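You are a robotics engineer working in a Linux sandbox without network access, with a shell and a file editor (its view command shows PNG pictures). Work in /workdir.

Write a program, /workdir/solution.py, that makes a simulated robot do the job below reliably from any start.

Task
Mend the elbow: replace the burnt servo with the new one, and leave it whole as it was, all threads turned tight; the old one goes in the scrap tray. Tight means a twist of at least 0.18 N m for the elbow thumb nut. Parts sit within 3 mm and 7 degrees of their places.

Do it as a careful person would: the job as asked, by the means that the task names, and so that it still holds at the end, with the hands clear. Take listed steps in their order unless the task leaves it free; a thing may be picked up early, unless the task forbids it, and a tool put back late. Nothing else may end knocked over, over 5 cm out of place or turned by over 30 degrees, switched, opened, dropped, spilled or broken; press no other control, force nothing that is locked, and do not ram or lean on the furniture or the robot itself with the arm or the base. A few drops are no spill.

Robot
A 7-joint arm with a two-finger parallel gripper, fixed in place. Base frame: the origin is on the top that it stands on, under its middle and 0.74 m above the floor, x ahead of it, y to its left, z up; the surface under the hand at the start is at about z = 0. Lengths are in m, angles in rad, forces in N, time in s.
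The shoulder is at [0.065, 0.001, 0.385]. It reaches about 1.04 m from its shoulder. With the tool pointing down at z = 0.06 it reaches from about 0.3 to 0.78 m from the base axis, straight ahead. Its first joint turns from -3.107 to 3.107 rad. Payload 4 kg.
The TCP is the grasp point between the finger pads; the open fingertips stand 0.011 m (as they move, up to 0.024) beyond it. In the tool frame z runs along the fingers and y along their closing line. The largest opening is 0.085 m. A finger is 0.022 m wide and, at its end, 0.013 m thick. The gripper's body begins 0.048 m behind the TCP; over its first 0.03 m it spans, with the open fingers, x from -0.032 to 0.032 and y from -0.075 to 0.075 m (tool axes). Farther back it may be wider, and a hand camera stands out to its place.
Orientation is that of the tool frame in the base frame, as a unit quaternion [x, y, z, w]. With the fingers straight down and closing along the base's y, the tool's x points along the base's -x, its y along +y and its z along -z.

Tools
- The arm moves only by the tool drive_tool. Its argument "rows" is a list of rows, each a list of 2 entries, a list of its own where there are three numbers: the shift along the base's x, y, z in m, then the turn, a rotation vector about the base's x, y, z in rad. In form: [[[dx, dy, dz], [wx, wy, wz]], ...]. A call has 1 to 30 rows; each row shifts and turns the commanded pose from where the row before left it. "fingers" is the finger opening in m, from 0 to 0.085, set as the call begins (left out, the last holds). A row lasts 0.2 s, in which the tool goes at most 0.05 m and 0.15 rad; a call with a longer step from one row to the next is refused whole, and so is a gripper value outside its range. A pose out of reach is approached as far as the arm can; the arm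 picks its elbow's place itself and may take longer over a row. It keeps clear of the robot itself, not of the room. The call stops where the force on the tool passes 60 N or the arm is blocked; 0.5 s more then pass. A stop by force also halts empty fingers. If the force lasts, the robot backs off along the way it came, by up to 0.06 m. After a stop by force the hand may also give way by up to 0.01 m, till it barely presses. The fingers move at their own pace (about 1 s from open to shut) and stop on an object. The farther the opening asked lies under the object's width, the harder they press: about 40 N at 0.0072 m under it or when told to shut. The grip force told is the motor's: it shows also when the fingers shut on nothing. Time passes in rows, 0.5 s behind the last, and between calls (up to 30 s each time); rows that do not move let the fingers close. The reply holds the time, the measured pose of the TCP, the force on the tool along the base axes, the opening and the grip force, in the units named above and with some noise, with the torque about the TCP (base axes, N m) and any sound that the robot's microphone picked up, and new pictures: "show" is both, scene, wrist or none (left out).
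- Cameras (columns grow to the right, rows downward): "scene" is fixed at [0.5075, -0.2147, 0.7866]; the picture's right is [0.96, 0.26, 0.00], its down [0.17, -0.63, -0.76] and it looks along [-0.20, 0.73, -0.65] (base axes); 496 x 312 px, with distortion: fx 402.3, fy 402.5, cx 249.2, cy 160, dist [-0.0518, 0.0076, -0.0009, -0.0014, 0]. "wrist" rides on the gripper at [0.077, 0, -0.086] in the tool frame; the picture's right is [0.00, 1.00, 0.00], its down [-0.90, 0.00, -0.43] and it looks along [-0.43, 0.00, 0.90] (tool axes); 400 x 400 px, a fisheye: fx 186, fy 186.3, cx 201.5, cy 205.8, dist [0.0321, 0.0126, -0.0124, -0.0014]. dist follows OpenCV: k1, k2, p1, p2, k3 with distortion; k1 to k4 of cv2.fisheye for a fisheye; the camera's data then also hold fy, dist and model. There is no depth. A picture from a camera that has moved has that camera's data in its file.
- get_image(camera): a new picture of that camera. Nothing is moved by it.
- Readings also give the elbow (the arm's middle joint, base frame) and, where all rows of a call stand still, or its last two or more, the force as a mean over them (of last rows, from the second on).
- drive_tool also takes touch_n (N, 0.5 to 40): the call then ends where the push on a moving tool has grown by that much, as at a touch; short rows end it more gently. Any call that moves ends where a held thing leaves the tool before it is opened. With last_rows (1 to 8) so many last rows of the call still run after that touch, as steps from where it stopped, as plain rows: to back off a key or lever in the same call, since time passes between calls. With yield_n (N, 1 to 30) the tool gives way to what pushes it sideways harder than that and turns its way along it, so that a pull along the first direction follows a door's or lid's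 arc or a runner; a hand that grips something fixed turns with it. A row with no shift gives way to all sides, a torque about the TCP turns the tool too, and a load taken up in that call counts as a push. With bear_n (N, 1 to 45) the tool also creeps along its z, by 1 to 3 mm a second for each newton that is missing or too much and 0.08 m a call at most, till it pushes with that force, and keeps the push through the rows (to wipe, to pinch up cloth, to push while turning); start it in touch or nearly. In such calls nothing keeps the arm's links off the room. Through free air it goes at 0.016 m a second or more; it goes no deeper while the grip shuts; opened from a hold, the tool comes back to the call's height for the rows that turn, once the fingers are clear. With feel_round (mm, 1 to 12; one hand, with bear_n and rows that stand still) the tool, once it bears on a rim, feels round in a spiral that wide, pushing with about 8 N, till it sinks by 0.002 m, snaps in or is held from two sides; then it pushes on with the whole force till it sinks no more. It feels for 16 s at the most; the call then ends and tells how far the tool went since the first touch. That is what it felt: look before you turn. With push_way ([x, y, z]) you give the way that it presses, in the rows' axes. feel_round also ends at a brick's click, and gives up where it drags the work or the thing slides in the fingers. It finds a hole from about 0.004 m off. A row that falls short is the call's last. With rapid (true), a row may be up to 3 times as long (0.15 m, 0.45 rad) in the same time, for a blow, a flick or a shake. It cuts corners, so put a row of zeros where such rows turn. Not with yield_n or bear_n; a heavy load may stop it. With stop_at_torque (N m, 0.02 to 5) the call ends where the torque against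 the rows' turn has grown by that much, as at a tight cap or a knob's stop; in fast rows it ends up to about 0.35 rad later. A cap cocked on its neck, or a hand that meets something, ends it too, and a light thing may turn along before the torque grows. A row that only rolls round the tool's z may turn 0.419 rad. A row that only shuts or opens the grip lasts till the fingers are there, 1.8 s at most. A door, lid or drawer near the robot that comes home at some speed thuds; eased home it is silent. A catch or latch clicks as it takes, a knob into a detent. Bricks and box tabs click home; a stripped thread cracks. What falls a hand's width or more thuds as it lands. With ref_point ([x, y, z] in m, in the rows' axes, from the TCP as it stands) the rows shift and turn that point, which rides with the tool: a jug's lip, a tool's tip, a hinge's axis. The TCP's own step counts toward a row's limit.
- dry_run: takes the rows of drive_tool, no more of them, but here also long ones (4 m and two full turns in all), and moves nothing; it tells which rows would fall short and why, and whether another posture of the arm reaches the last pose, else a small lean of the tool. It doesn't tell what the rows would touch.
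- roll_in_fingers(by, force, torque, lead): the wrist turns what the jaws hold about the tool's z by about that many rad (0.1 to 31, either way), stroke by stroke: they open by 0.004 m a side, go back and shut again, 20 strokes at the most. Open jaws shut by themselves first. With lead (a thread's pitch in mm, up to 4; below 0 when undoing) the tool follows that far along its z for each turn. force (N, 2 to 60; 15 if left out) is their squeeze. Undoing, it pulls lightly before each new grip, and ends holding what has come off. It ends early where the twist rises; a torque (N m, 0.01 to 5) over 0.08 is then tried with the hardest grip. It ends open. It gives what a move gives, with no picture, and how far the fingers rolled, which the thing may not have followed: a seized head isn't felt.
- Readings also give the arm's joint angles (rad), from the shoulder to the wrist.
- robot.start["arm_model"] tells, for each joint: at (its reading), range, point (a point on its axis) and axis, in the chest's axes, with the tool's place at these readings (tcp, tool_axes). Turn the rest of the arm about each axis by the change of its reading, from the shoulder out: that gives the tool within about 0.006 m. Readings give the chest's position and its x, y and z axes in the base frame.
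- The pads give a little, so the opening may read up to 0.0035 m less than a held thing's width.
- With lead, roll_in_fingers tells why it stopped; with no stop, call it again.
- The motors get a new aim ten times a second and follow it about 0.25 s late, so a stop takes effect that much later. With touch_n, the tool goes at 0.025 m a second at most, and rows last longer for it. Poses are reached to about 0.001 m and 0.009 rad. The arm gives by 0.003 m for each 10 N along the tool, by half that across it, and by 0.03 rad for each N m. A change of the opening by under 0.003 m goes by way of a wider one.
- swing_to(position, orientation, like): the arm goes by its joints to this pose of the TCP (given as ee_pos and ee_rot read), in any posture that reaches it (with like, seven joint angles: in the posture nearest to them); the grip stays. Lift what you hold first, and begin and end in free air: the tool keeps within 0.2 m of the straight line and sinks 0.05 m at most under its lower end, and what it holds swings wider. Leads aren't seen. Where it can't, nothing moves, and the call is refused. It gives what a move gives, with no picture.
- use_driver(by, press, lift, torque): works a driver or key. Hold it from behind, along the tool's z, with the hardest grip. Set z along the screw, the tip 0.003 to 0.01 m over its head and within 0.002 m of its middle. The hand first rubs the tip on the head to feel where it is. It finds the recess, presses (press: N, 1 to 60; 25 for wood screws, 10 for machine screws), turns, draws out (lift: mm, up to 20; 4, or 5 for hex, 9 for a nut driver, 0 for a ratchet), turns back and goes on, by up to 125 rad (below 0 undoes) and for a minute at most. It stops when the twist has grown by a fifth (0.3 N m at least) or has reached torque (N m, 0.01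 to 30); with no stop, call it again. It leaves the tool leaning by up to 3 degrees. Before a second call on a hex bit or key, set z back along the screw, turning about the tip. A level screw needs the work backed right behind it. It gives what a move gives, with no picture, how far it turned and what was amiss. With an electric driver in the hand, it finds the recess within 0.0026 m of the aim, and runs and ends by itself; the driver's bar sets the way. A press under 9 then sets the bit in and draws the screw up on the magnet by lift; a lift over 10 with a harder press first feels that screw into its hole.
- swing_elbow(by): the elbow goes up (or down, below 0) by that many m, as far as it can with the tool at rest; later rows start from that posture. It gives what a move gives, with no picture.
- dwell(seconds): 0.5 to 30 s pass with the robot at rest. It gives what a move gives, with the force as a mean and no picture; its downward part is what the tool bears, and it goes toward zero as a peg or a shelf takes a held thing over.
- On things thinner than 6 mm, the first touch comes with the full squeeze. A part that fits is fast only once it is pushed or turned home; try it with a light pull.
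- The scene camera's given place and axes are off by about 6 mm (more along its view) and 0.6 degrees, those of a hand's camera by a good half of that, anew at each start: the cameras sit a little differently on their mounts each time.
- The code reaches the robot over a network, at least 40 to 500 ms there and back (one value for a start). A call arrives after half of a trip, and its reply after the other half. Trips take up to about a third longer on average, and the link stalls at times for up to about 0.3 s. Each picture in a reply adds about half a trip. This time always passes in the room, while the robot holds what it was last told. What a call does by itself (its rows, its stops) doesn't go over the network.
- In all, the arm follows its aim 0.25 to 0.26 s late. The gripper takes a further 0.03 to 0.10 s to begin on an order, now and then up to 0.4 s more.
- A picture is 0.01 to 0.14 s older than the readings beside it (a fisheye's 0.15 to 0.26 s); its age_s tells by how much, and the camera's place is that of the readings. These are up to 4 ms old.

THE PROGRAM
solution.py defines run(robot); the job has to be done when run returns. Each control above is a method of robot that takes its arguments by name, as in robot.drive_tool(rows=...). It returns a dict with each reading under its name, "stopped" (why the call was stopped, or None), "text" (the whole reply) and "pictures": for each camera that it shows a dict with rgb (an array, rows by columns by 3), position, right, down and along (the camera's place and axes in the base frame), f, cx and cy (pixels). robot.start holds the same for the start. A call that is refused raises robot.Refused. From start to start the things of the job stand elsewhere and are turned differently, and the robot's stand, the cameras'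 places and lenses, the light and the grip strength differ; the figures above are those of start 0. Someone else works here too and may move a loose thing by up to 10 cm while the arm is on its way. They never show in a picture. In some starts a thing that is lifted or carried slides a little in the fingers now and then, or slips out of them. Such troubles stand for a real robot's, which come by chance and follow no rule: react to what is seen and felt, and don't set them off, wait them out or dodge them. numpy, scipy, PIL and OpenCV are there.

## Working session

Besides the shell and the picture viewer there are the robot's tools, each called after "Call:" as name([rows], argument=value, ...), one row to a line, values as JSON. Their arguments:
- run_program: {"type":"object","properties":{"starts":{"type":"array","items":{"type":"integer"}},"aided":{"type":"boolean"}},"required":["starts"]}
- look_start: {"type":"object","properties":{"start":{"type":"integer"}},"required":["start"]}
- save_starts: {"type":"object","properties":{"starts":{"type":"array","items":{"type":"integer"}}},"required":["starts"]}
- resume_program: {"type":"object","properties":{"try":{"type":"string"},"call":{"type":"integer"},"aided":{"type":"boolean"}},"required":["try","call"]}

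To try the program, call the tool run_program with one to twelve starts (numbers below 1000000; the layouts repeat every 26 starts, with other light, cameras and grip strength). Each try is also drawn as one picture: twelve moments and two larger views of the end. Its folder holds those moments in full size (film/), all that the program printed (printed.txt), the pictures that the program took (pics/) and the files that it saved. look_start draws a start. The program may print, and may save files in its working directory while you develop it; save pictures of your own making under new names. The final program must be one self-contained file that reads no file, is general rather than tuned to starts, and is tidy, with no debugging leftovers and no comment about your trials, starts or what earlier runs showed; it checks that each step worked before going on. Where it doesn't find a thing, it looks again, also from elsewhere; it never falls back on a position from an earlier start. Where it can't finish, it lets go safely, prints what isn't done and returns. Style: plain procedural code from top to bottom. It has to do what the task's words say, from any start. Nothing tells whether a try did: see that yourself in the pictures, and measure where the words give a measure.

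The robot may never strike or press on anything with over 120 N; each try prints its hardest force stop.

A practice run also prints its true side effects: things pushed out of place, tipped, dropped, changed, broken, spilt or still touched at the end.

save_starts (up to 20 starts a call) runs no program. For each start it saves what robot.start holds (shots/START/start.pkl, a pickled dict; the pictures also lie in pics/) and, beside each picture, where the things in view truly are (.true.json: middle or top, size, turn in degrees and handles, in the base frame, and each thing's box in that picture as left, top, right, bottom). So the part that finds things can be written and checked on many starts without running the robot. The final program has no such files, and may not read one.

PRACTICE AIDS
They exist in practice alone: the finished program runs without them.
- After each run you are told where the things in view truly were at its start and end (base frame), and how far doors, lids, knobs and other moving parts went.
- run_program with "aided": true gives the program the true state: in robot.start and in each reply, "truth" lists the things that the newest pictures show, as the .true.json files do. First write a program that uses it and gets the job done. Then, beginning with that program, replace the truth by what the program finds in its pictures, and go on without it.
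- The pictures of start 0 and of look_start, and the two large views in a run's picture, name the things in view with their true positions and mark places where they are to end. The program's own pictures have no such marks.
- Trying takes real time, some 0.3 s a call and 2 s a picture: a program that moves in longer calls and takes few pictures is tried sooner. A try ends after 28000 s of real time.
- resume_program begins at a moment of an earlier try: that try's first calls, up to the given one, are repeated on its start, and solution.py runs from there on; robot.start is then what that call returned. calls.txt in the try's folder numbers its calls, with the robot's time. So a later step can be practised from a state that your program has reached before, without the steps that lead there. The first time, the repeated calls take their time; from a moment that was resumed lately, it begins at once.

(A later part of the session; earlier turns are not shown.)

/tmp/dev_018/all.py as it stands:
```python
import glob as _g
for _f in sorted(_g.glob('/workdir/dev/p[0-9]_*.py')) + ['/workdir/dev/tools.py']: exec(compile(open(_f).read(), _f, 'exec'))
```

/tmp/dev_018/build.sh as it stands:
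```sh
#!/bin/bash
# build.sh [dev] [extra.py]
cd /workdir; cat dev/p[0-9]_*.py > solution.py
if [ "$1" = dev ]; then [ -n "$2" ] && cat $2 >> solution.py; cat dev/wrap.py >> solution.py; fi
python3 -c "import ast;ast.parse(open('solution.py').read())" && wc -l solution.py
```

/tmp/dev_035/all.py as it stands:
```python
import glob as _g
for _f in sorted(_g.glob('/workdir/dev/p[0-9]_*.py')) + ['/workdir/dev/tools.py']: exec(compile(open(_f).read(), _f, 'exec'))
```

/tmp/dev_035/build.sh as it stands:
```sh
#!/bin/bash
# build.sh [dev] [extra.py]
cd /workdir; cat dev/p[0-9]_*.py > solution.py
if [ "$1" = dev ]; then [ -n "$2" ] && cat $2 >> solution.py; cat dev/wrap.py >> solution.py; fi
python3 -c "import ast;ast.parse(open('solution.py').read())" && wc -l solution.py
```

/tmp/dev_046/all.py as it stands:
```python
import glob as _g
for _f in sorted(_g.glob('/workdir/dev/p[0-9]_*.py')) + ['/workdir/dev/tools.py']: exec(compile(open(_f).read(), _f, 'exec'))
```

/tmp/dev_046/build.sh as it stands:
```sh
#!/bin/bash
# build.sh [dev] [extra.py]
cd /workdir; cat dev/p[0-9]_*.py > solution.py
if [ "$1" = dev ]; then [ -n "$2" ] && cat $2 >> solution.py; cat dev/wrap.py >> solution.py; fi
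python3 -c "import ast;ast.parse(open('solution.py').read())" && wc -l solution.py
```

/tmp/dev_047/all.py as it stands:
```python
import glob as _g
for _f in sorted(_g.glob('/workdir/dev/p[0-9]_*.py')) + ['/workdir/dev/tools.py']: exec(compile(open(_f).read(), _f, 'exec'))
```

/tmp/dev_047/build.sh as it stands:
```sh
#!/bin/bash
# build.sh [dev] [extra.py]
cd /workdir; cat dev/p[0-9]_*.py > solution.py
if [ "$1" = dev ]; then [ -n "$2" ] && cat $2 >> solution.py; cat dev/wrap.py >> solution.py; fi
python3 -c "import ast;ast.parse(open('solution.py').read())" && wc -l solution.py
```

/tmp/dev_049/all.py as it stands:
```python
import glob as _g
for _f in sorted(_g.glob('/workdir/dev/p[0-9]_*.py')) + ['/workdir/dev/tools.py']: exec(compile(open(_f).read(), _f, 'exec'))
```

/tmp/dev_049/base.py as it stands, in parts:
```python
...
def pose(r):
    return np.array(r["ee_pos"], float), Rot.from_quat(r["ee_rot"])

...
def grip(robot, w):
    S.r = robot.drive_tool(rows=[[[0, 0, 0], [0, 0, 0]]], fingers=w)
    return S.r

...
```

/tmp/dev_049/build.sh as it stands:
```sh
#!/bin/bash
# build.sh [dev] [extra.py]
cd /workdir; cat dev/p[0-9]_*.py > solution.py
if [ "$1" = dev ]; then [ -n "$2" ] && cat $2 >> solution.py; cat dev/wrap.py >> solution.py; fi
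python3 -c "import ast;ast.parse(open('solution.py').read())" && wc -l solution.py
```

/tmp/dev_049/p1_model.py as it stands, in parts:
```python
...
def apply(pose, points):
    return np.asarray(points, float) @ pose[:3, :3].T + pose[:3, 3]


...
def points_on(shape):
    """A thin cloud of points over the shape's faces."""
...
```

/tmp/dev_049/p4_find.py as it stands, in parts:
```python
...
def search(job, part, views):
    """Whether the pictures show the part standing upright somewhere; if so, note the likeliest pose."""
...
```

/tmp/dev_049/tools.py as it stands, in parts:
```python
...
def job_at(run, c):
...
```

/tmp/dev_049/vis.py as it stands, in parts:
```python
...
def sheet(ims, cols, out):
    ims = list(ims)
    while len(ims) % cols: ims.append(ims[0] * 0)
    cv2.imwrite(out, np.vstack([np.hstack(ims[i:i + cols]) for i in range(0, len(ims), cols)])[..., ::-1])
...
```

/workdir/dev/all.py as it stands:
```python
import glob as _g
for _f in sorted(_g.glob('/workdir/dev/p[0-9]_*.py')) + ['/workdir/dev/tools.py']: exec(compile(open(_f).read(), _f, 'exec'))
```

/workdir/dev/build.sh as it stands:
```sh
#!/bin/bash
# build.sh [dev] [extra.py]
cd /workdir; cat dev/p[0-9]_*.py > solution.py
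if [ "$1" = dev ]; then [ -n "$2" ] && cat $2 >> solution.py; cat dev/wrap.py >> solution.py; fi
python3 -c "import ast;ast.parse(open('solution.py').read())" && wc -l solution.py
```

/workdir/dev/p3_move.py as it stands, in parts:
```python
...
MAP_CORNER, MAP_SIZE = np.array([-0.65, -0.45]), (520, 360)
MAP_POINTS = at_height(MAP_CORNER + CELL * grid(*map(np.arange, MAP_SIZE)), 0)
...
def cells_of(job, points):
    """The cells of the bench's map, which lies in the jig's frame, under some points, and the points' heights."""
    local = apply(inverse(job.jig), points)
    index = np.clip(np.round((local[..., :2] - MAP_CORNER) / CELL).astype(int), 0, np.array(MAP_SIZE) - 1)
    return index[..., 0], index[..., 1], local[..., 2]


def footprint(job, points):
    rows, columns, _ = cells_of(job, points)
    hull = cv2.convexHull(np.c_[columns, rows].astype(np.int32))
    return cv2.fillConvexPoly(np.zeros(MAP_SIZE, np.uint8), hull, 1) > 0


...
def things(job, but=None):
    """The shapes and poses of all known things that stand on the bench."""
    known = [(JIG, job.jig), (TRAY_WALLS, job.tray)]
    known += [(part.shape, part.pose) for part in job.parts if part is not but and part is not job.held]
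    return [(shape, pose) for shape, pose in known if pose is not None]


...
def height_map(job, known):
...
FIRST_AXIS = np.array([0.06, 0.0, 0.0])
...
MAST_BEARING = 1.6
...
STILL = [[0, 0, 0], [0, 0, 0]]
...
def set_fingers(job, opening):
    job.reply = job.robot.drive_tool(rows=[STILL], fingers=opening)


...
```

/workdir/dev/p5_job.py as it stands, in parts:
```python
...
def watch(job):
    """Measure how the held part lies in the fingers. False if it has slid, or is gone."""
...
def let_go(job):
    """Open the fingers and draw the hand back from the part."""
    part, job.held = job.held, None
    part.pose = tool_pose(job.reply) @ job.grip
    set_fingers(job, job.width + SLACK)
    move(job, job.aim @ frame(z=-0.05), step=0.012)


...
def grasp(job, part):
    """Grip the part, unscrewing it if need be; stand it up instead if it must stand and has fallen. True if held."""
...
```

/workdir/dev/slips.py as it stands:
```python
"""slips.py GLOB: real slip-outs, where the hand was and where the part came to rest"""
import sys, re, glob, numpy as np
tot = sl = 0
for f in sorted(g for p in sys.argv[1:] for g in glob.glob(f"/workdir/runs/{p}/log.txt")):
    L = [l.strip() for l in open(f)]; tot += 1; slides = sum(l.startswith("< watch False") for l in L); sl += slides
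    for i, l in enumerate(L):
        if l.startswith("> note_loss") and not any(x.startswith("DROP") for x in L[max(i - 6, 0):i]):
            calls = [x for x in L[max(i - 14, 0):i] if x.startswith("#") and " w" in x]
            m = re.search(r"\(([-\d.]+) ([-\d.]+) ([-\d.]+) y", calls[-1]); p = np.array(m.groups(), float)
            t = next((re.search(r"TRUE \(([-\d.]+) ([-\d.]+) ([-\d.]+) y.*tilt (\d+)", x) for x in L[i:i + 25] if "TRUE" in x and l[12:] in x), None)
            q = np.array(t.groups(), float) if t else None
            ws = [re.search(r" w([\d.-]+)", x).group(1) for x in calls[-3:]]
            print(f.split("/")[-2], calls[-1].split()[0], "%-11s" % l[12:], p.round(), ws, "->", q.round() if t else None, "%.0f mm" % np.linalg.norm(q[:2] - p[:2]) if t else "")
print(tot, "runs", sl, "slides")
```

Call:
run_program(starts=[312,313,314,315,316,317,318,319], aided=true)

```text
start 312: the program ran to its end; ended at 1988 s after 645 calls; force stops 0; side effects: none; picture: runs/053_start312/film.png
truly, at the start (base frame, m): new servo middle [0.124, 0.261, 0.022], turned -131.0 degrees; forearm link middle [0.34, 0.416, 0.083], turned 45.0 degrees; bearing bridge middle [0.294, 0.371, 0.089], turned 45.0 degrees; elbow thumb nut middle [0.33, 0.335, 0.102], turned 45.0 degrees; elbow thumb nut middle [0.259, 0.406, 0.102], turned 45.0 degrees; burnt servo middle [0.286, 0.363, 0.044], turned 45.0 degrees; scrap top [0.461, 0.684, 0.004], turned 80.0 degrees
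truly, at the end (base frame, m): new servo middle [0.286, 0.363, 0.044], turned 45.0 degrees; forearm link middle [0.34, 0.417, 0.083], turned 45.0 degrees; bearing bridge middle [0.294, 0.371, 0.089], turned -135.0 degrees; elbow thumb nut middle [0.33, 0.335, 0.102], turned -155.0 degrees; elbow thumb nut middle [0.259, 0.406, 0.102], turned -74.0 degrees; burnt servo middle [0.46, 0.681, 0.016], turned 171.0 degrees; scrap top [0.461, 0.684, 0.004], turned 80.0 degrees; scrap tray middle [0.461, 0.684, 0.018], turned 80.0 degrees; output flange middle [0.655, 0.632, 0.029], turned 58.0 degrees; orange filament spool middle [0.358, 0.957, 0.033], turned 62.0 degrees
Done: the new servo is in, both nuts are tight, and the burnt servo is in the tray.
calls 645 cpu 221

start 313: the program ran to its end; ended at 1692 s after 452 calls; force stops 0; side effects: none; picture: runs/053_start313/film.png
truly, at the start (base frame, m): new servo middle [0.391, -0.04, 0.022], turned -160.0 degrees; forearm link middle [0.552, 0.204, 0.083], turned 45.0 degrees; bearing bridge middle [0.506, 0.158, 0.089], turned 45.0 degrees; elbow thumb nut middle [0.542, 0.123, 0.102], turned 45.0 degrees; elbow thumb nut middle [0.471, 0.194, 0.102], turned 45.0 degrees; burnt servo middle [0.499, 0.151, 0.044], turned 45.0 degrees; scrap top [0.688, 0.445, 0.004], turned 30.0 degrees; elbow leaflet middle [0.287, 0.388, 0.133], turned 55.0 degrees
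truly, at the end (base frame, m): new servo middle [0.499, 0.151, 0.044], turned 45.0 degrees; forearm link middle [0.553, 0.204, 0.083], turned 45.0 degrees; bearing bridge middle [0.506, 0.159, 0.089], turned 45.0 degrees; elbow thumb nut middle [0.542, 0.123, 0.102], turned 167.0 degrees; elbow thumb nut middle [0.471, 0.194, 0.102], turned -2.0 degrees; burnt servo middle [0.679, 0.445, 0.016], turned -60.0 degrees; scrap top [0.687, 0.445, 0.004], turned 30.0 degrees; scrap tray middle [0.687, 0.445, 0.018], turned 30.0 degrees; output flange middle [0.867, 0.42, 0.029], turned 58.0 degrees; elbow leaflet middle [0.287, 0.388, 0.133], turned 55.0 degrees; orange filament spool middle [0.57, 0.745, 0.033], turned 62.0 degrees
Done: the new servo is in, both nuts are tight, and the burnt servo is in the tray.
calls 452 cpu 172

start 314: the program ran to its end; ended at 1647 s after 528 calls; force stops 0; side effects: el forearm on the floor; picture: runs/053_start314/film.png
truly, at the start (base frame, m): new servo middle [0.138, -0.249, 0.022], turned -154.0 degrees; forearm link middle [0.485, -0.246, 0.083], turned 0.0 degrees; bearing bridge middle [0.42, -0.246, 0.089], turned 0.0 degrees; elbow thumb nut middle [0.42, -0.296, 0.102], turned 0.0 degrees; elbow thumb nut middle [0.42, -0.196, 0.102], turned 0.0 degrees; burnt servo middle [0.409, -0.246, 0.044], turned 0.0 degrees; scrap top [0.697, -0.243, 0.004], turned 26.0 degrees; elbow leaflet middle [0.428, 0.036, 0.133], turned -9.0 degrees; scrap tray middle [0.697, -0.243, 0.018], turned 26.0 degrees
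truly, at the end (base frame, m): new servo middle [0.409, -0.246, 0.044], turned 0.0 degrees; servo horn middle [0.586, -0.367, 0.01], turned -1.0 degrees; forearm link middle [0.224, -0.459, -0.73], turned 27.0 degrees; bearing bridge middle [0.722, -0.088, 0.005], turned 45.0 degrees; elbow thumb nut middle [0.346, -0.367, 0.008], turned 78.0 degrees; elbow thumb nut middle [0.495, -0.368, 0.008], turned -81.0 degrees; burnt servo middle [0.741, -0.259, 0.026], turned 27.0 degrees; scrap top [0.697, -0.243, 0.004], turned 26.0 degrees; scrap tray middle [0.697, -0.243, 0.018], turned 26.0 degrees; output flange middle [0.86, -0.316, 0.029], turned 13.0 degrees; elbow leaflet middle [0.428, 0.036, 0.133], turned -9.0 degrees
Going over it once more, as the forearm is nowhere to be seen.
Stopped, as the forearm is nowhere to be seen. Not done: fit the horn; fit the forearm; fit the bridge; fit the back nut; fit the front nut.
calls 528 cpu 246

start 315: the program ran to its end; ended at 1553 s after 396 calls; force stops 0; side effects: none; picture: runs/053_start315/film.png
truly, at the start (base frame, m): new servo middle [0.521, 0.078, 0.022], turned -102.0 degrees; forearm link middle [0.517, 0.24, 0.083], turned 45.0 degrees; bearing bridge middle [0.471, 0.194, 0.089], turned 45.0 degrees; elbow thumb nut middle [0.506, 0.158, 0.102], turned 45.0 degrees; elbow thumb nut middle [0.436, 0.229, 0.102], turned 45.0 degrees; burnt servo middle [0.463, 0.186, 0.044], turned 45.0 degrees; scrap top [0.655, 0.389, 0.004], turned 64.0 degrees; elbow leaflet middle [0.278, 0.424, 0.133], turned 57.0 degrees
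truly, at the end (base frame, m): new servo middle [0.464, 0.186, 0.044], turned 45.0 degrees; servo horn middle [0.472, 0.194, 0.069], turned 45.0 degrees; forearm link middle [0.518, 0.24, 0.083], turned 45.0 degrees; bearing bridge middle [0.472, 0.193, 0.089], turned 45.0 degrees; elbow thumb nut middle [0.506, 0.158, 0.102], turned 21.0 degrees; elbow thumb nut middle [0.436, 0.229, 0.102], turned -149.0 degrees; burnt servo middle [0.656, 0.391, 0.026], turned -27.0 degrees; scrap top [0.656, 0.391, 0.004], turned 64.0 degrees; scrap tray middle [0.656, 0.391, 0.018], turned 64.0 degrees; output flange middle [0.832, 0.455, 0.029], turned 58.0 degrees; elbow leaflet middle [0.278, 0.424, 0.133], turned 57.0 degrees
Done: the new servo is in, both nuts are tight, and the burnt servo is in the tray.
calls 396 cpu 60

start 316: the program ran to its end; ended at 1407 s after 348 calls; force stops 0; side effects: none; picture: runs/053_start316/film.png
truly, at the start (base frame, m): new servo middle [0.386, -0.056, 0.022], turned -30.0 degrees; servo horn middle [0.436, 0.158, 0.069], turned 45.0 degrees; forearm link middle [0.482, 0.204, 0.083], turned 45.0 degrees; bearing bridge middle [0.436, 0.158, 0.089], turned 45.0 degrees; elbow thumb nut middle [0.471, 0.123, 0.102], turned 45.0 degrees; elbow thumb nut middle [0.4, 0.194, 0.102], turned 45.0 degrees; burnt servo middle [0.428, 0.151, 0.044], turned 45.0 degrees; scrap top [0.639, 0.318, 0.004], turned 25.0 degrees; elbow leaflet middle [0.245, 0.441, 0.133], turned 49.0 degrees
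truly, at the end (base frame, m): new servo middle [0.428, 0.15, 0.044], turned 45.0 degrees; servo horn middle [0.436, 0.159, 0.069], turned 45.0 degrees; forearm link middle [0.481, 0.204, 0.083], turned 45.0 degrees; bearing bridge middle [0.436, 0.158, 0.089], turned 45.0 degrees; elbow thumb nut middle [0.471, 0.123, 0.102], turned -11.0 degrees; elbow thumb nut middle [0.4, 0.194, 0.102], turned -176.0 degrees; burnt servo middle [0.638, 0.317, 0.026], turned -155.0 degrees; scrap top [0.638, 0.318, 0.004], turned 25.0 degrees; scrap tray middle [0.638, 0.318, 0.018], turned 25.0 degrees; output flange middle [0.796, 0.42, 0.029], turned 58.0 degrees; elbow leaflet middle [0.245, 0.441, 0.133], turned 49.0 degrees
Done: the new servo is in, both nuts are tight, and the burnt servo is in the tray.
calls 348 cpu 54

start 317: the program ran to its end; ended at 1375 s after 451 calls; force stops 0; side effects: el forearm on the floor; picture: runs/053_start317/film.png
truly, at the start (base frame, m): new servo middle [0.035, -0.314, 0.022], turned -17.0 degrees; forearm link middle [0.204, -0.552, 0.083], turned -45.0 degrees; bearing bridge middle [0.158, -0.506, 0.089], turned -45.0 degrees; elbow thumb nut middle [0.123, -0.542, 0.102], turned -45.0 degrees; elbow thumb nut middle [0.194, -0.471, 0.102], turned -45.0 degrees; burnt servo middle [0.151, -0.499, 0.044], turned -45.0 degrees; scrap top [0.456, -0.726, 0.004], turned -32.0 degrees; elbow leaflet middle [0.329, -0.295, 0.133], turned -26.0 degrees
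truly, at the end (base frame, m): new servo middle [0.151, -0.499, 0.044], turned -45.0 degrees; servo horn middle [0.106, -0.641, 0.01], turned -47.0 degrees; forearm link middle [0.026, -0.552, -0.733], turned 95.0 degrees; bearing bridge middle [0.343, -0.496, 0.005], turned 0.0 degrees; elbow thumb nut middle [0.003, -0.533, 0.008], turned 24.0 degrees; elbow thumb nut middle [0.392, -0.571, 0.008], turned -89.0 degrees; burnt servo middle [0.474, -0.732, 0.026], turned -59.0 degrees; scrap top [0.459, -0.726, 0.004], turned -33.0 degrees; elbow leaflet middle [0.329, -0.295, 0.133], turned -26.0 degrees; scrap tray middle [0.459, -0.726, 0.018], turned -33.0 degrees
Going over it once more, as the forearm is nowhere to be seen.
Stopped, as the forearm is nowhere to be seen. Not done: fit the horn; fit the forearm; fit the bridge; fit the back nut; fit the front nut.
calls 451 cpu 169

start 318: the program ran to its end; ended at 2208 s after 648 calls; force stops 0; side effects: none; picture: runs/053_start318/film.png
truly, at the start (base frame, m): new servo middle [0.501, -0.275, 0.022], turned 76.0 degrees; forearm link middle [0.535, -0.146, 0.083], turned 0.0 degrees; bearing bridge middle [0.47, -0.146, 0.089], turned 0.0 degrees; elbow thumb nut middle [0.47, -0.196, 0.102], turned 0.0 degrees; elbow thumb nut middle [0.47, -0.096, 0.102], turned 0.0 degrees; burnt servo middle [0.459, -0.146, 0.044], turned 0.0 degrees; scrap top [0.758, -0.041, 0.004], turned -31.0 degrees; elbow leaflet middle [0.452, 0.191, 0.133], turned 4.0 degrees; scrap tray middle [0.758, -0.041, 0.018], turned -31.0 degrees
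truly, at the end (base frame, m): new servo middle [0.459, -0.146, 0.044], turned 0.0 degrees; forearm link middle [0.535, -0.146, 0.083], turned 0.0 degrees; bearing bridge middle [0.471, -0.146, 0.089], turned 0.0 degrees; elbow thumb nut middle [0.47, -0.196, 0.102], turned -79.0 degrees; elbow thumb nut middle [0.47, -0.096, 0.102], turned -25.0 degrees; burnt servo middle [0.759, -0.042, 0.016], turned 59.0 degrees; scrap top [0.757, -0.041, 0.004], turned -31.0 degrees; scrap tray middle [0.757, -0.041, 0.018], turned -31.0 degrees; output flange middle [0.91, -0.216, 0.029], turned 13.0 degrees; orange filament spool middle [0.93, 0.224, 0.033], turned 17.0 degrees; elbow leaflet middle [0.452, 0.191, 0.133], turned 4.0 degrees
Done: the new servo is in, both nuts are tight, and the burnt servo is in the tray.
calls 648 cpu 357

start 319: the program ran to its end; ended at 1468 s after 339 calls; force stops 0; side effects: none; picture: runs/053_start319/film.png
truly, at the start (base frame, m): new servo middle [0.358, -0.052, 0.022], turned 120.0 degrees; forearm link middle [0.552, 0.204, 0.083], turned 45.0 degrees; bearing bridge middle [0.506, 0.158, 0.089], turned 45.0 degrees; elbow thumb nut middle [0.542, 0.123, 0.102], turned 45.0 degrees; elbow thumb nut middle [0.471, 0.194, 0.102], turned 45.0 degrees; burnt servo middle [0.499, 0.151, 0.044], turned 45.0 degrees; scrap top [0.664, 0.393, 0.004], turned 67.0 degrees
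truly, at the end (base frame, m): new servo middle [0.499, 0.151, 0.044], turned 45.0 degrees; forearm link middle [0.553, 0.204, 0.083], turned 45.0 degrees; bearing bridge middle [0.507, 0.158, 0.089], turned 45.0 degrees; elbow thumb nut middle [0.542, 0.123, 0.102], turned 146.0 degrees; elbow thumb nut middle [0.471, 0.194, 0.102], turned 6.0 degrees; burnt servo middle [0.66, 0.389, 0.026], turned -24.0 degrees; scrap top [0.663, 0.391, 0.004], turned 66.0 degrees; scrap tray middle [0.663, 0.391, 0.018], turned 66.0 degrees; output flange middle [0.867, 0.42, 0.029], turned 58.0 degrees; elbow leaflet middle [0.344, 0.459, 0.133], turned 49.0 degrees; orange filament spool middle [0.57, 0.745, 0.033], turned 62.0 degrees
Done: the new servo is in, both nuts are tight, and the burnt servo is in the tray.
calls 339 cpu 57
```

```bash
cd /workdir; python3 dev/slips.py '053*' | cut -c1-200; for s in 314 317; do echo == $s; grep -n "forearm" runs/053_start$s/log.txt | cut -c1-200 | head -40; done
```

```text
053_start312 #194 new servo   [-70. -61.  98.] ['45.3', '45.3', '0.0'] -> [ -59. -179.   12.   90.] 119 mm
053_start312 #392 bridge      [240. -62.  94.] ['25.7', '25.7', '0.0'] -> [259. -78.   5. 180.] 25 mm
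053_start314 #299 horn        [  -0. -119.   55.] ['27.9', '25.8', '0.0'] -> [  26. -122.   -0.    0.] 26 mm
053_start314 #351 forearm     [ 180. -119.  126.] ['26.1', '8.5', '0.1'] -> None 
053_start317 #258 forearm     [  60. -137.  143.] ['26.0', '4.4', '0.0'] -> None 
053_start318 #179 new servo   [-5. -1. 87.] ['45.0', '45.0', '6.4'] -> [-8. -0. 51. 24.] 2 mm
8 runs 6 slides
== 314
116:> take_off forearm
117:  > grasp forearm
122:    < confirm forearm True (49.8 0.4 70.9 y-0.3 t0.1) TRUE (49.6 1.4 70.9 y0.3 t0.1) tilt 0 shares [0.95]
125:    < confirm forearm True (49.7 0.5 70.7 y-0.2 t0.3) TRUE (49.6 1.4 70.9 y0.3 t0.1) tilt 0 shares [0.89]
126:    < confirm forearm True (49.6 0.5 70.5 y-0.2 t0.4) TRUE (49.6 1.4 70.9 y0.3 t0.1) tilt 0 shares [0.91]
130:  > put_down forearm
131:    < free_spot forearm (180.0 -120.0 0.0 y-0.3 t0.0)
143:    < confirm forearm True (180.0 -120.3 -0.0 y-0.4 t0.0) TRUE (179.0 -120.0 -0.4 y0.3 t0.1) tilt 0 shares [0.97]
177:> take_off forearm
460:> put_on forearm
461:  > grasp forearm
468:    < confirm forearm True (179.8 -120.3 -0.0 y-0.3 t0.0) TRUE (179.0 -120.0 -0.4 y0.3 t0.1) tilt 0 shares [0.97]
471:    < confirm forearm True (179.7 -120.5 -0.0 y-0.4 t0.0) TRUE (179.0 -120.0 -0.4 y0.3 t0.1) tilt 0 shares [0.89]
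472:    < confirm forearm True (179.7 -120.4 -0.0 y-0.4 t0.0) TRUE (179.0 -120.0 -0.4 y0.3 t0.1) tilt 0 shares [0.93]
476:  > insert forearm
481:  > put_down forearm
482:    > note_loss forearm
485:      > find forearm
489:        < glimpse forearm None
490:        < glimpse forearm None
494:        < glimpse forearm None
495:        < glimpse forearm None
499:        < glimpse forearm None
500:        < glimpse forearm None
503:        < glimpse forearm None
504:        < glimpse forearm None
507:        < glimpse forearm None
508:        < glimpse forearm (387.0 -12.0 5.7 y-4.3 t0.1)
509:        > look_round forearm
520:        < pose_from forearm None  TRUE (-197.2 -212.6 -729.6 y0.3 t0.1) tilt 140 [[0.33, 2.36]] guess [[0.9968, 0.0799, 0.0, 0.8075], [-0.0799, 0.9968, 0.0, -0.261], [0.0, 0.0, 1.0, 0.0065]]
525:        < glimpse forearm None
526:        < glimpse forearm None
529:        < glimpse forearm None
530:        < glimpse forearm None
533:        < glimpse forearm None
534:        < glimpse forearm None
537:        < glimpse forearm None
538:        < glimpse forearm None
541:        < glimpse forearm None
542:        < glimpse forearm None
== 317
112:> take_off forearm
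113:  > grasp forearm
118:    < confirm forearm True (50.0 0.6 70.3 y-0.0 t0.1) TRUE (50.4 0.1 71.1 y0.7 t0.1) tilt 0 shares [0.92]
121:    < confirm forearm True (49.9 0.4 70.7 y-0.0 t0.2) TRUE (50.4 0.1 71.1 y0.7 t0.1) tilt 0 shares [0.89]
122:    < confirm forearm True (50.4 0.5 70.9 y-0.0 t0.2) TRUE (50.4 0.1 71.1 y0.7 t0.1) tilt 0 shares [0.92]
126:  > put_down forearm
127:    < free_spot forearm (60.0 -140.0 -0.0 y-0.2 t0.0)
139:    < confirm forearm True (59.7 -139.9 0.0 y-0.3 t0.0) TRUE (59.2 -140.0 0.4 y0.7 t0.1) tilt 0 shares [0.95]
172:> take_off forearm
337:> put_on forearm
338:  > grasp forearm
345:    < confirm forearm True (59.8 -139.9 0.0 y-0.4 t0.0) TRUE (59.2 -140.0 0.4 y0.7 t0.1) tilt 0 shares [0.96]
348:    < confirm forearm True (59.2 -140.2 0.0 y-0.3 t0.0) TRUE (59.2 -140.0 0.4 y0.7 t0.1) tilt 0 shares [0.95]
349:    < confirm forearm True (59.4 -140.1 0.0 y-0.3 t0.0) TRUE (59.2 -140.0 0.4 y0.7 t0.1) tilt 0 shares [0.93]
353:  > insert forearm
358:  > put_down forearm
359:    > note_loss forearm
362:      > find forearm
366:        < glimpse forearm None
367:        < glimpse forearm None
371:        < glimpse forearm None
372:        < glimpse forearm None
375:        < glimpse forearm None
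376:        < glimpse forearm None
379:        < glimpse forearm None
380:        < glimpse forearm None
383:        < glimpse forearm None
384:        < glimpse forearm None
388:        < glimpse forearm None
389:        < glimpse forearm None
392:        < glimpse forearm None
393:        < glimpse forearm None
396:        < glimpse forearm (12.8 -7.1 75.7 y175.7 t0.1)
397:        > look_round forearm
407:        < pose_from forearm None  TRUE (-60.2 -129.0 -732.7 y45.7 t0.1) tilt 175 [[0.9, 98.16]] guess [[-0.6428, -0.766, 0.0, 0.163], [0.766, -0.6428, 0.0, -0.5205], [0.0, 0.0, 1.0, 0.0756]]
408:        < glimpse forearm None
412:        < glimpse forearm None
413:        < glimpse forearm None
416:        < glimpse forearm None
417:        < glimpse forearm None
```

```bash
cd /workdir; sed -n 462,488p runs/053_start314/log.txt | cut -c1-260; echo; sed -n 339,365p runs/053_start317/log.txt | cut -c1-260; cat dev/pic.py
```

```text
    #339 t1114 drive 1 {'fingers': 0.043} (0.9 1.7 133.8 y133.6 t0.5) F [0.9, -0.7, 0.1] w43.1 q1 -0.86 q7 -0.62 el 0.70  mean force: [-0.3, 0.16, 0.11]
    #340 t1115 drive 1  (0.6 2.0 142.9 y133.6 t0.6) F [0.5, 0.5, -1.1] w43.1 q1 -0.87 q7 -0.61 el 0.70  
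    #341 t1118 drive 7  (181.7 -121.9 142.5 y179.4 t0.4) F [0.8, 0.4, 0.3] w43.1 q1 -0.81 q7 0.31 el 0.56  
    #342 t1119 drive 1  (179.3 -121.4 124.6 y179.2 t0.4) F [-0.3, 0.3, -0.1] w43.1 q1 -0.81 q7 0.30 el 0.55  
    #343 t1121 drive 2 {'touch_n': 4} (179.6 -119.8 86.8 y179.2 t0.4) F [0.0, 1.1, 0.8] w43.1 q1 -0.82 q7 0.28 el 0.53  
    #344 t1122 drive 1 {'show': 'wrist'} (179.6 -119.9 87.1 y179.4 t0.4) F [0.1, 0.2, 0.0] w43.1 q1 -0.82 q7 0.28 el 0.53  
    < confirm forearm True (179.8 -120.3 -0.0 y-0.3 t0.0) TRUE (179.0 -120.0 -0.4 y0.3 t0.1) tilt 0 shares [0.97]
    #345 t1126 drive 16 {'touch_n': 4} (180.5 -120.9 24.2 y179.2 t0.4) F [0.6, 0.0, -0.3] w43.1 q1 -0.80 q7 0.28 el 0.49  
    #346 t1127 drive 1 {'show': 'wrist'} (180.5 -120.8 24.6 y179.2 t0.4) F [-1.2, 0.1, -0.3] w43.1 q1 -0.80 q7 0.28 el 0.49  
    < confirm forearm True (179.7 -120.5 -0.0 y-0.4 t0.0) TRUE (179.0 -120.0 -0.4 y0.3 t0.1) tilt 0 shares [0.89]
    < confirm forearm True (179.7 -120.4 -0.0 y-0.4 t0.0) TRUE (179.0 -120.0 -0.4 y0.3 t0.1) tilt 0 shares [0.93]
    #347 t1129 drive 1 {'fingers': 0} (180.6 -120.8 24.7 y179.8 t0.4) F [0.5, 0.2, -0.6] w26.1 q1 -0.80 q7 0.29 el 0.49  mean force: [0.12, -0.12, 0.37]
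    #348 t1130 drive 1 {'show': 'wrist'} (180.6 -120.7 24.7 y179.8 t0.4) F [-0.3, 0.2, 0.1] w26.1 q1 -0.81 q7 0.29 el 0.49  
  < grasp True grip [-1.   1.  25.4] [ 0.4 -0.3] (179.5 -121.5 -0.7 y-0.1 t0.4)  shares [0.93] 0.92
  > insert forearm
    #349 t1132 drive 5 {'touch_n': 15} (180.3 -121.3 38.3 y179.8 t0.4) F [0.3, 1.1, -0.2] w26.1 q1 -0.81 q7 0.29 el 0.50  
    #350 t1133 drive 2  (180.4 -119.2 126.1 y179.8 t0.4) F [-0.3, 0.3, -1.7] w8.5 q1 -0.82 q7 0.30 el 0.55  heard: thud
    #351 t1134 drive 4  (179.8 -119.3 126.4 y179.8 t0.5) F [0.2, -1.1, -1.4] w0.1 q1 -0.82 q7 0.30 el 0.55 STOP stopped in row 1: the held thing left the tool; the commanded pose is  heard: thud
  < insert False (178.7 -120.1 101.0 y-0.1 t0.6)
  > put_down forearm
    > note_loss forearm
      #352 t1136 drive 1  (180.1 -118.7 158.3 y179.8 t0.4) F [0.0, 0.5, 0.7] w0.1 q1 -0.82 q7 0.31 el 0.57  heard: thud, thud
      #353 t1139 drive 1 {'fingers': 0.07} (180.3 -118.7 159.4 y179.8 t0.4) F [-0.3, -1.1, -0.3] w70.4 q1 -0.82 q7 0.31 el 0.57  mean force: [0.0, -0.05, 0.0]
      > find forearm
        #354 t1140 drive 2  (178.5 -120.8 220.4 y179.8 t0.4) F [0.1, -0.6, 0.0] w70.2 q1 -0.81 q7 0.35 el 0.60  
        #355 t1142 drive 5  (179.4 -120.0 219.8 y146.1 t0.1) F [-0.2, 0.1, 0.0] w70.2 q1 -0.78 q7 -0.21 el 0.60  
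        #356 t1143 drive 1 {'show': 'wrist'} (179.3 -120.2 219.8 y146.2 t0.1) F [0.1, -0.6, 0.6] w70.0 q1 -0.78 q7 -0.21 el 0.60  

    #246 t829 drive 1 {'fingers': 0.043} (-2.4 -2.0 136.3 y86.3 t0.8) F [-1.1, 0.0, 0.8] w42.8 q1 -1.42 q7 -1.06 el 0.68  mean force: [0.11, -0.2, 0.09]
    #247 t830 drive 1  (-2.8 -1.9 143.1 y86.3 t0.8) F [0.1, -0.4, 0.2] w42.8 q1 -1.42 q7 -1.06 el 0.68  
    #248 t834 drive 13  (60.1 -140.2 142.5 y179.8 t0.4) F [-0.3, -1.1, 0.5] w42.8 q1 -1.68 q7 0.48 el 0.58  
    #249 t836 drive 1  (60.4 -140.5 125.4 y179.8 t0.4) F [-0.2, -0.3, -0.8] w42.8 q1 -1.67 q7 0.48 el 0.57  
    #250 t838 drive 2 {'touch_n': 4} (59.2 -140.4 85.8 y179.8 t0.4) F [-1.2, 0.1, 0.2] w42.8 q1 -1.67 q7 0.47 el 0.55  
    #251 t839 drive 1 {'show': 'wrist'} (59.6 -140.4 86.1 y179.8 t0.4) F [-0.4, 0.3, 0.2] w42.8 q1 -1.67 q7 0.47 el 0.55  
    < confirm forearm True (59.8 -139.9 0.0 y-0.4 t0.0) TRUE (59.2 -140.0 0.4 y0.7 t0.1) tilt 0 shares [0.96]
    #252 t843 drive 16 {'touch_n': 4} (58.2 -140.3 24.6 y179.8 t0.4) F [-0.4, 0.5, -0.1] w42.8 q1 -1.67 q7 0.45 el 0.51  
    #253 t844 drive 1 {'show': 'wrist'} (58.3 -140.3 24.9 y179.8 t0.4) F [0.6, -0.5, 0.3] w42.8 q1 -1.67 q7 0.45 el 0.51  
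    < confirm forearm True (59.2 -140.2 0.0 y-0.3 t0.0) TRUE (59.2 -140.0 0.4 y0.7 t0.1) tilt 0 shares [0.95]
    < confirm forearm True (59.4 -140.1 0.0 y-0.3 t0.0) TRUE (59.2 -140.0 0.4 y0.7 t0.1) tilt 0 shares [0.93]
    #254 t846 drive 1 {'fingers': 0} (58.3 -140.3 24.9 y179.8 t0.4) F [0.3, -0.6, -0.4] w26.0 q1 -1.67 q7 0.45 el 0.51  mean force: [-0.11, -0.09, 0.12]
    #255 t847 drive 1 {'show': 'wrist'} (58.2 -140.2 25.0 y179.8 t0.4) F [-0.4, -0.2, 0.7] w26.0 q1 -1.67 q7 0.45 el 0.51  
  < grasp True grip [ 1.1 -0.3 24.8] [0.2 0.6] (59.3 -140.2 0.2 y-0.4 t0.3)  shares [0.93] 0.95
  > insert forearm
    #256 t848 drive 5 {'touch_n': 15} (58.2 -140.1 38.0 y179.8 t0.4) F [-0.3, 0.9, -0.6] w26.0 q1 -1.67 q7 0.46 el 0.52  
    #257 t850 drive 3  (58.6 -140.3 144.1 y179.8 t0.4) F [0.5, 0.0, -0.4] w4.4 q1 -1.68 q7 0.49 el 0.58  heard: thud
    #258 t851 drive 4  (59.9 -137.1 143.2 y179.9 t0.2) F [1.3, -0.4, 0.2] w0.0 q1 -1.67 q7 0.49 el 0.58 STOP stopped in row 2: the held thing left the tool; the commanded pose is  heard: thud
  < insert False (61.1 -137.0 118.4 y-0.3 t0.3)
  > put_down forearm
    > note_loss forearm
      #259 t851 drive 1  (58.1 -139.2 159.9 y179.8 t0.3) F [-0.4, -0.2, -0.1] w0.0 q1 -1.67 q7 0.49 el 0.59  
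      #260 t853 drive 1 {'fingers': 0.07} (58.2 -139.1 159.6 y179.8 t0.3) F [0.3, 1.1, 1.0] w70.1 q1 -1.67 q7 0.49 el 0.59  mean force: [-0.15, -0.44, -0.09]
      > find forearm
        #261 t855 drive 2  (58.7 -137.5 221.2 y179.8 t0.3) F [0.3, 0.4, -0.5] w70.1 q1 -1.67 q7 0.52 el 0.61  
        #262 t856 drive 6  (61.0 -137.1 219.6 y139.1 t0.2) F [0.5, -0.1, 0.1] w70.1 q1 -1.61 q7 -0.13 el 0.62  
        #263 t857 drive 1 {'show': 'wrist'} (60.8 -137.3 219.9 y139.4 t0.2) F [0.5, -0.8, 0.6] w70.1 q1 -1.61 q7 -0.13 el 0.62  
"""pic.py RUN:CALL[:half] ... : wrist pictures at or after a call, with the believed parts drawn"""
exec(open('dev/all.py').read())
ims = []
for a in sys.argv[1:]:
    run, c, *rest = a.split(":"); run = glob.glob(f"runs/{run}*")[0][5:] if "_" in run else run
    cs = sorted(int(os.path.basename(f)[1:-4]) for f in glob.glob(f"runs/{run}/c[0-9]*.pkl")); c = next(k for k in cs if k >= int(c))
    job, r, v = job_at(run, c); im = cv2.resize(v.lens["rgb"][20:340, 40:360], (400, 400), interpolation=cv2.INTER_CUBIC)
    cv2.putText(im, f"{run[-3:]} #{c}", (5, 20), 0, 0.6, (255, 255, 0), 2); ims.append(im)
sheet(ims, 4)
```

```bash
cd /workdir; cat > /tmp/maps.py <<'EOF'
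exec(open('/workdir/dev/all.py').read())
import re
def draw(job, label):
    H = height_map(job, things(job)); m = job.margin
    im = np.zeros((*MAP_SIZE, 3), np.uint8); im[m > 0] = (190, 160, 110); im[m > 0.1] = (215, 190, 140); im[m > 0.15] = (235, 220, 180)
    P = apply(job.jig, MAP_POINTS); rad = np.hypot(P[:,0]-FIRST_AXIS[0], P[:,1]).reshape(MAP_SIZE); br = np.arctan2(P[:,1], P[:,0]-FIRST_AXIS[0]).reshape(MAP_SIZE)
    for r in (0.29, 0.35, 0.67): im[abs(rad - r) < 0.0015] = (0, 120, 255)
    im[abs(br - MAST_BEARING) < 0.004] = (255, 0, 255)
    im[job.unknown > 0] = (110, 110, 110); im[(H > 0) & (job.unknown == 0)] = (150, 100, 60)
    for p, c in zip(job.parts, [(0,0,0), (0,0,0), (90,130,90), (255,120,0), (255,0,0), (80,40,0), (0,0,255)]):
        if p.pose is not None: im[footprint(job, apply(p.pose, points_on(p.shape)))] = c
    im = np.ascontiguousarray(im.transpose(1, 0, 2)[::-1])[40:300, 60:460]
    cv2.putText(im, label, (3, 14), 0, 0.45, (255, 255, 255), 1); return im
if __name__ == '__main__':
    ims = []
    for run in [r.split('/')[1] for p in sys.argv[1:] for r in sorted(glob.glob('runs/' + p))]:
        L = open(f'runs/{run}/log.txt').read().split('\n')
        i = next(i for i, l in enumerate(L) if l.startswith('> scrap')); c = next(int(re.search(r'#(\d+)', l).group(1)) for l in L[i:] if 'show' in l)
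        job = job_at(run, c)[0]; ims.append(draw(job, run))
        print(run, [int(1000 * job.margin[cells_of(job, p.pose[:3, 3])[:2]]) for p in job.parts if p.pose is not None])
    sheet(ims, 4)
EOF
python3 /tmp/maps.py '053*' '047_start22*' '047_start23[0-2]'
```

```text
053_start312 [85, 177, 132, 63, 242, 205, 247]
053_start313 [85, 190, 149, 65, 170, 205, 147]
053_start314 [85, 85, 140, 82, 179, 205, 202]
053_start315 [82, 190, 160, 152, 190, 205, 87]
053_start316 [65, 182, 149, 179, 74, 205, 89]
053_start317 [74, 177, 160, 64, 85, 205, 250]
053_start318 [85, 179, 149, 85, 179, 205, 74]
053_start319 [85, 190, 160, 65, 179, 205, 160]
047_start225 [85, 77, 214, 85, 67, 205, 120]
047_start226 [74, 167, 170, 102, 82, 205, 182]
047_start227 [72, 170, 149, 82, 72, 202, 110]
047_start228 [65, 182, 185, 85, 167, 205, 137]
047_start229 [74, 179, 65, 82, 170, 205, 149]
047_start230 [74, 182, 195, 85, 170, 205, 140]
047_start231 [62, 170, 149, 162, 74, 205, 110]
047_start232 [62, 74, 134, 74, 77, 205, 167]
```

View /workdir/pics/t.png

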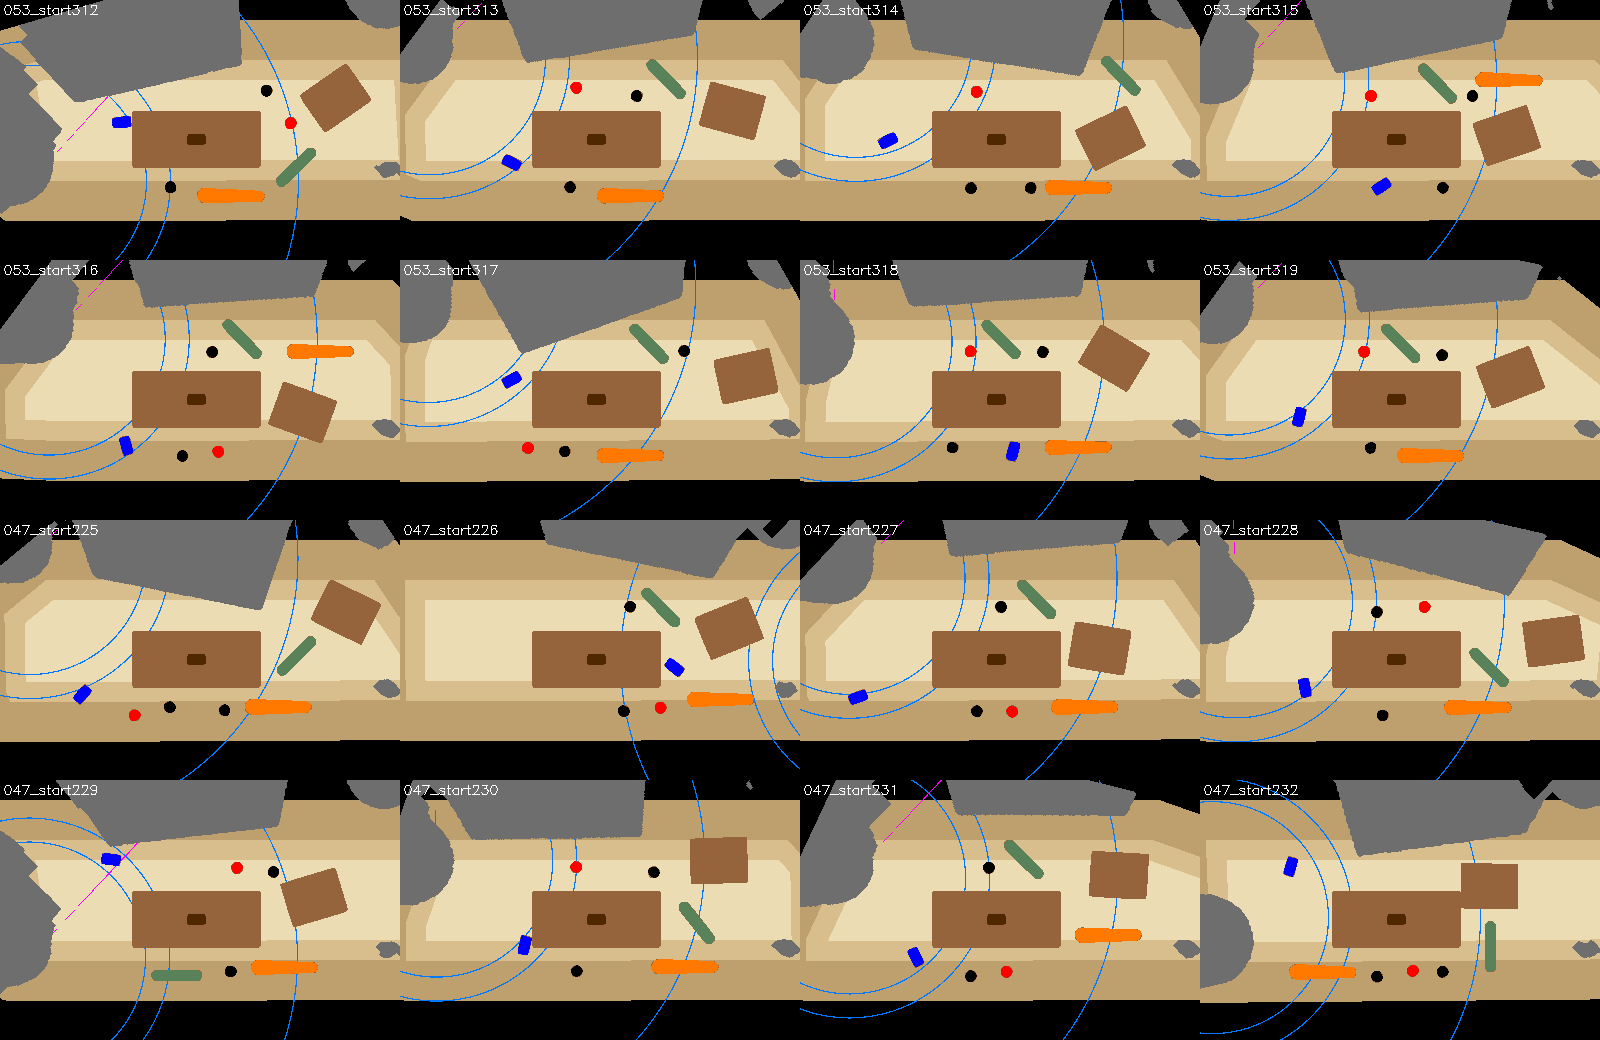

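```bash
cd /workdir; cat > dev/extra_t.py <<'EOF'
def mend(job):
    part = job.parts[-1]
    while not grasp(job, part): pass
    w = job.reply["gripper_width"]; print("shut", w, job.reply["grip_force"])
    for d in (0.006, 0.004, 0.0032, 0.002, 0.0012):
        set_fingers(job, 0); t = job.reply["t"]
        set_fingers(job, w - d); a = (job.reply["gripper_width"], job.reply["grip_force"], round(job.reply["t"] - t, 2))
        job.reply = job.robot.drive_tool(rows=[STILL] * 3)
        print(d, a, job.reply["gripper_width"], job.reply["grip_force"], watch(job), np.round(job.grip[:3, 3] * 1000, 1))
    for d in (0.004, 0.003, 0.002):
        set_fingers(job, w + 0.017); set_fingers(job, w - d); a = (job.reply["gripper_width"], job.reply["grip_force"])
        job.reply = job.robot.drive_tool(rows=[STILL] * 3)
        print("direct", d, a, job.reply["gripper_width"], job.reply["grip_force"])
    let_go(job)
    set_fingers(job, 0.04); print("empty", job.reply["gripper_width"], job.reply["grip_force"])
EOF
dev/build.sh dev dev/extra_t.py
```

```text
1846 solution.py
```

Call:
run_program(starts=[314,315,316], aided=true)

```text
start 314: the program ran to its end; ended at 105 s after 58 calls; force stops 0; side effects: none; picture: runs/054_start314/film.png
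truly, at the start (base frame, m): new servo middle [0.138, -0.249, 0.022], turned -154.0 degrees; forearm link middle [0.485, -0.246, 0.083], turned 0.0 degrees; bearing bridge middle [0.42, -0.246, 0.089], turned 0.0 degrees; elbow thumb nut middle [0.42, -0.296, 0.102], turned 0.0 degrees; elbow thumb nut middle [0.42, -0.196, 0.102], turned 0.0 degrees; burnt servo middle [0.409, -0.246, 0.044], turned 0.0 degrees; scrap top [0.697, -0.243, 0.004], turned 26.0 degrees; elbow leaflet middle [0.428, 0.036, 0.133], turned -9.0 degrees; scrap tray middle [0.697, -0.243, 0.018], turned 26.0 degrees
truly, at the end (base frame, m): new servo middle [0.139, -0.251, 0.022], turned -155.0 degrees; forearm link middle [0.485, -0.246, 0.083], turned 0.0 degrees; bearing bridge middle [0.42, -0.246, 0.089], turned 0.0 degrees; elbow thumb nut middle [0.42, -0.296, 0.102], turned 0.0 degrees; elbow thumb nut middle [0.42, -0.196, 0.102], turned 0.0 degrees; burnt servo middle [0.409, -0.246, 0.044], turned 0.0 degrees; scrap top [0.697, -0.243, 0.004], turned 26.0 degrees; elbow leaflet middle [0.428, 0.036, 0.133], turned -9.0 degrees
shut 0.0243 30.4
0.006 (0.0243, 19.1, 1.0) 0.0243 19.0 True [-0.5 -1.3 40.6]
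0.004 (0.0243, 13.3, 1.4) 0.0243 12.8 True [-0.4 -1.3 40.6]
0.0032 (0.0243, 10.8, 0.9) 0.0243 10.0 True [-0.3 -1.3 40.5]
0.002 (0.0243, 4.9, 0.9) 0.0243 5.0 True [-0.3 -1.3 40.4]
0.0012 (0.0243, 3.6, 1.4) 0.0243 3.2 True [-0.2 -1.4 40.4]
direct 0.004 (0.0244, 11.8) 0.0244 12.1
direct 0.003 (0.0244, 9.4) 0.0244 9.4
direct 0.002 (0.0243, 6.1) 0.0243 6.2
empty 0.0399 0.0
Done: the new servo is in, both nuts are tight, and the burnt servo is in the tray.
calls 58 cpu 16

start 315: the program ran to its end; ended at 111 s after 59 calls; force stops 0; side effects: none; picture: runs/054_start315/film.png
truly, at the start (base frame, m): new servo middle [0.521, 0.078, 0.022], turned -102.0 degrees; forearm link middle [0.517, 0.24, 0.083], turned 45.0 degrees; bearing bridge middle [0.471, 0.194, 0.089], turned 45.0 degrees; elbow thumb nut middle [0.506, 0.158, 0.102], turned 45.0 degrees; elbow thumb nut middle [0.436, 0.229, 0.102], turned 45.0 degrees; burnt servo middle [0.463, 0.186, 0.044], turned 45.0 degrees; scrap top [0.655, 0.389, 0.004], turned 64.0 degrees; elbow leaflet middle [0.278, 0.424, 0.133], turned 57.0 degrees
truly, at the end (base frame, m): new servo middle [0.521, 0.078, 0.022], turned -101.0 degrees; forearm link middle [0.517, 0.24, 0.083], turned 45.0 degrees; bearing bridge middle [0.471, 0.194, 0.089], turned 45.0 degrees; elbow thumb nut middle [0.506, 0.158, 0.102], turned 45.0 degrees; elbow thumb nut middle [0.436, 0.229, 0.102], turned 45.0 degrees; burnt servo middle [0.463, 0.186, 0.044], turned 45.0 degrees; scrap top [0.655, 0.389, 0.004], turned 64.0 degrees; scrap tray middle [0.655, 0.389, 0.018], turned 64.0 degrees; elbow leaflet middle [0.278, 0.424, 0.133], turned 57.0 degrees
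shut 0.0243 35.9
0.006 (0.0243, 35.9, 1.1) 0.0243 35.7 True [ 0.1 -0.2 40.4]
0.004 (0.0243, 22.4, 1.5) 0.0243 22.5 True [ 0.  -0.3 40.5]
0.0032 (0.0243, 15.4, 1.6) 0.0243 15.7 True [-0.1 -0.3 40.6]
0.002 (0.0243, 9.3, 1.5) 0.0243 8.8 True [-0.2 -0.4 40.6]
0.0012 (0.0243, 4.4, 1.6) 0.0243 5.0 True [-0.2 -0.5 40.7]
direct 0.004 (0.0244, 23.1) 0.0244 23.1
direct 0.003 (0.0247, 15.9) 0.0247 16.2
direct 0.002 (0.0245, 9.4) 0.0245 9.7
empty 0.0405 0.2
Done: the new servo is in, both nuts are tight, and the burnt servo is in the tray.
calls 59 cpu 12

start 316: the program ran to its end; ended at 101 s after 57 calls; force stops 0; side effects: none; picture: runs/054_start316/film.png
truly, at the start (base frame, m): new servo middle [0.386, -0.056, 0.022], turned -30.0 degrees; servo horn middle [0.436, 0.158, 0.069], turned 45.0 degrees; forearm link middle [0.482, 0.204, 0.083], turned 45.0 degrees; bearing bridge middle [0.436, 0.158, 0.089], turned 45.0 degrees; elbow thumb nut middle [0.471, 0.123, 0.102], turned 45.0 degrees; elbow thumb nut middle [0.4, 0.194, 0.102], turned 45.0 degrees; burnt servo middle [0.428, 0.151, 0.044], turned 45.0 degrees; scrap top [0.639, 0.318, 0.004], turned 25.0 degrees; elbow leaflet middle [0.245, 0.441, 0.133], turned 49.0 degrees
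truly, at the end (base frame, m): new servo middle [0.386, -0.055, 0.022], turned -31.0 degrees; servo horn middle [0.436, 0.158, 0.069], turned 45.0 degrees; forearm link middle [0.482, 0.204, 0.083], turned 45.0 degrees; bearing bridge middle [0.436, 0.158, 0.089], turned 45.0 degrees; elbow thumb nut middle [0.471, 0.123, 0.102], turned 45.0 degrees; elbow thumb nut middle [0.4, 0.194, 0.102], turned 45.0 degrees; burnt servo middle [0.428, 0.151, 0.044], turned 45.0 degrees; scrap top [0.639, 0.318, 0.004], turned 25.0 degrees
shut 0.0242 32.9
0.006 (0.0242, 32.9, 0.9) 0.0242 32.7 True [-0.2  1.  41.6]
0.004 (0.0242, 17.8, 1.4) 0.0242 17.1 True [-0.2  0.9 41.5]
0.0032 (0.0242, 13.7, 1.5) 0.0242 14.5 True [-0.2  0.8 41.5]
0.002 (0.0242, 8.0, 1.0) 0.0242 8.3 True [-0.2  0.8 41.5]
0.0012 (0.0242, 2.9, 1.5) 0.0242 3.2 True [-0.3  0.7 41.4]
direct 0.004 (0.0244, 15.5) 0.0244 15.6
direct 0.003 (0.0244, 12.4) 0.0244 12.9
direct 0.002 (0.0242, 7.0) 0.0242 6.9
empty 0.0399 0.0
Done: the new servo is in, both nuts are tight, and the burnt servo is in the tray.
calls 57 cpu 13
```

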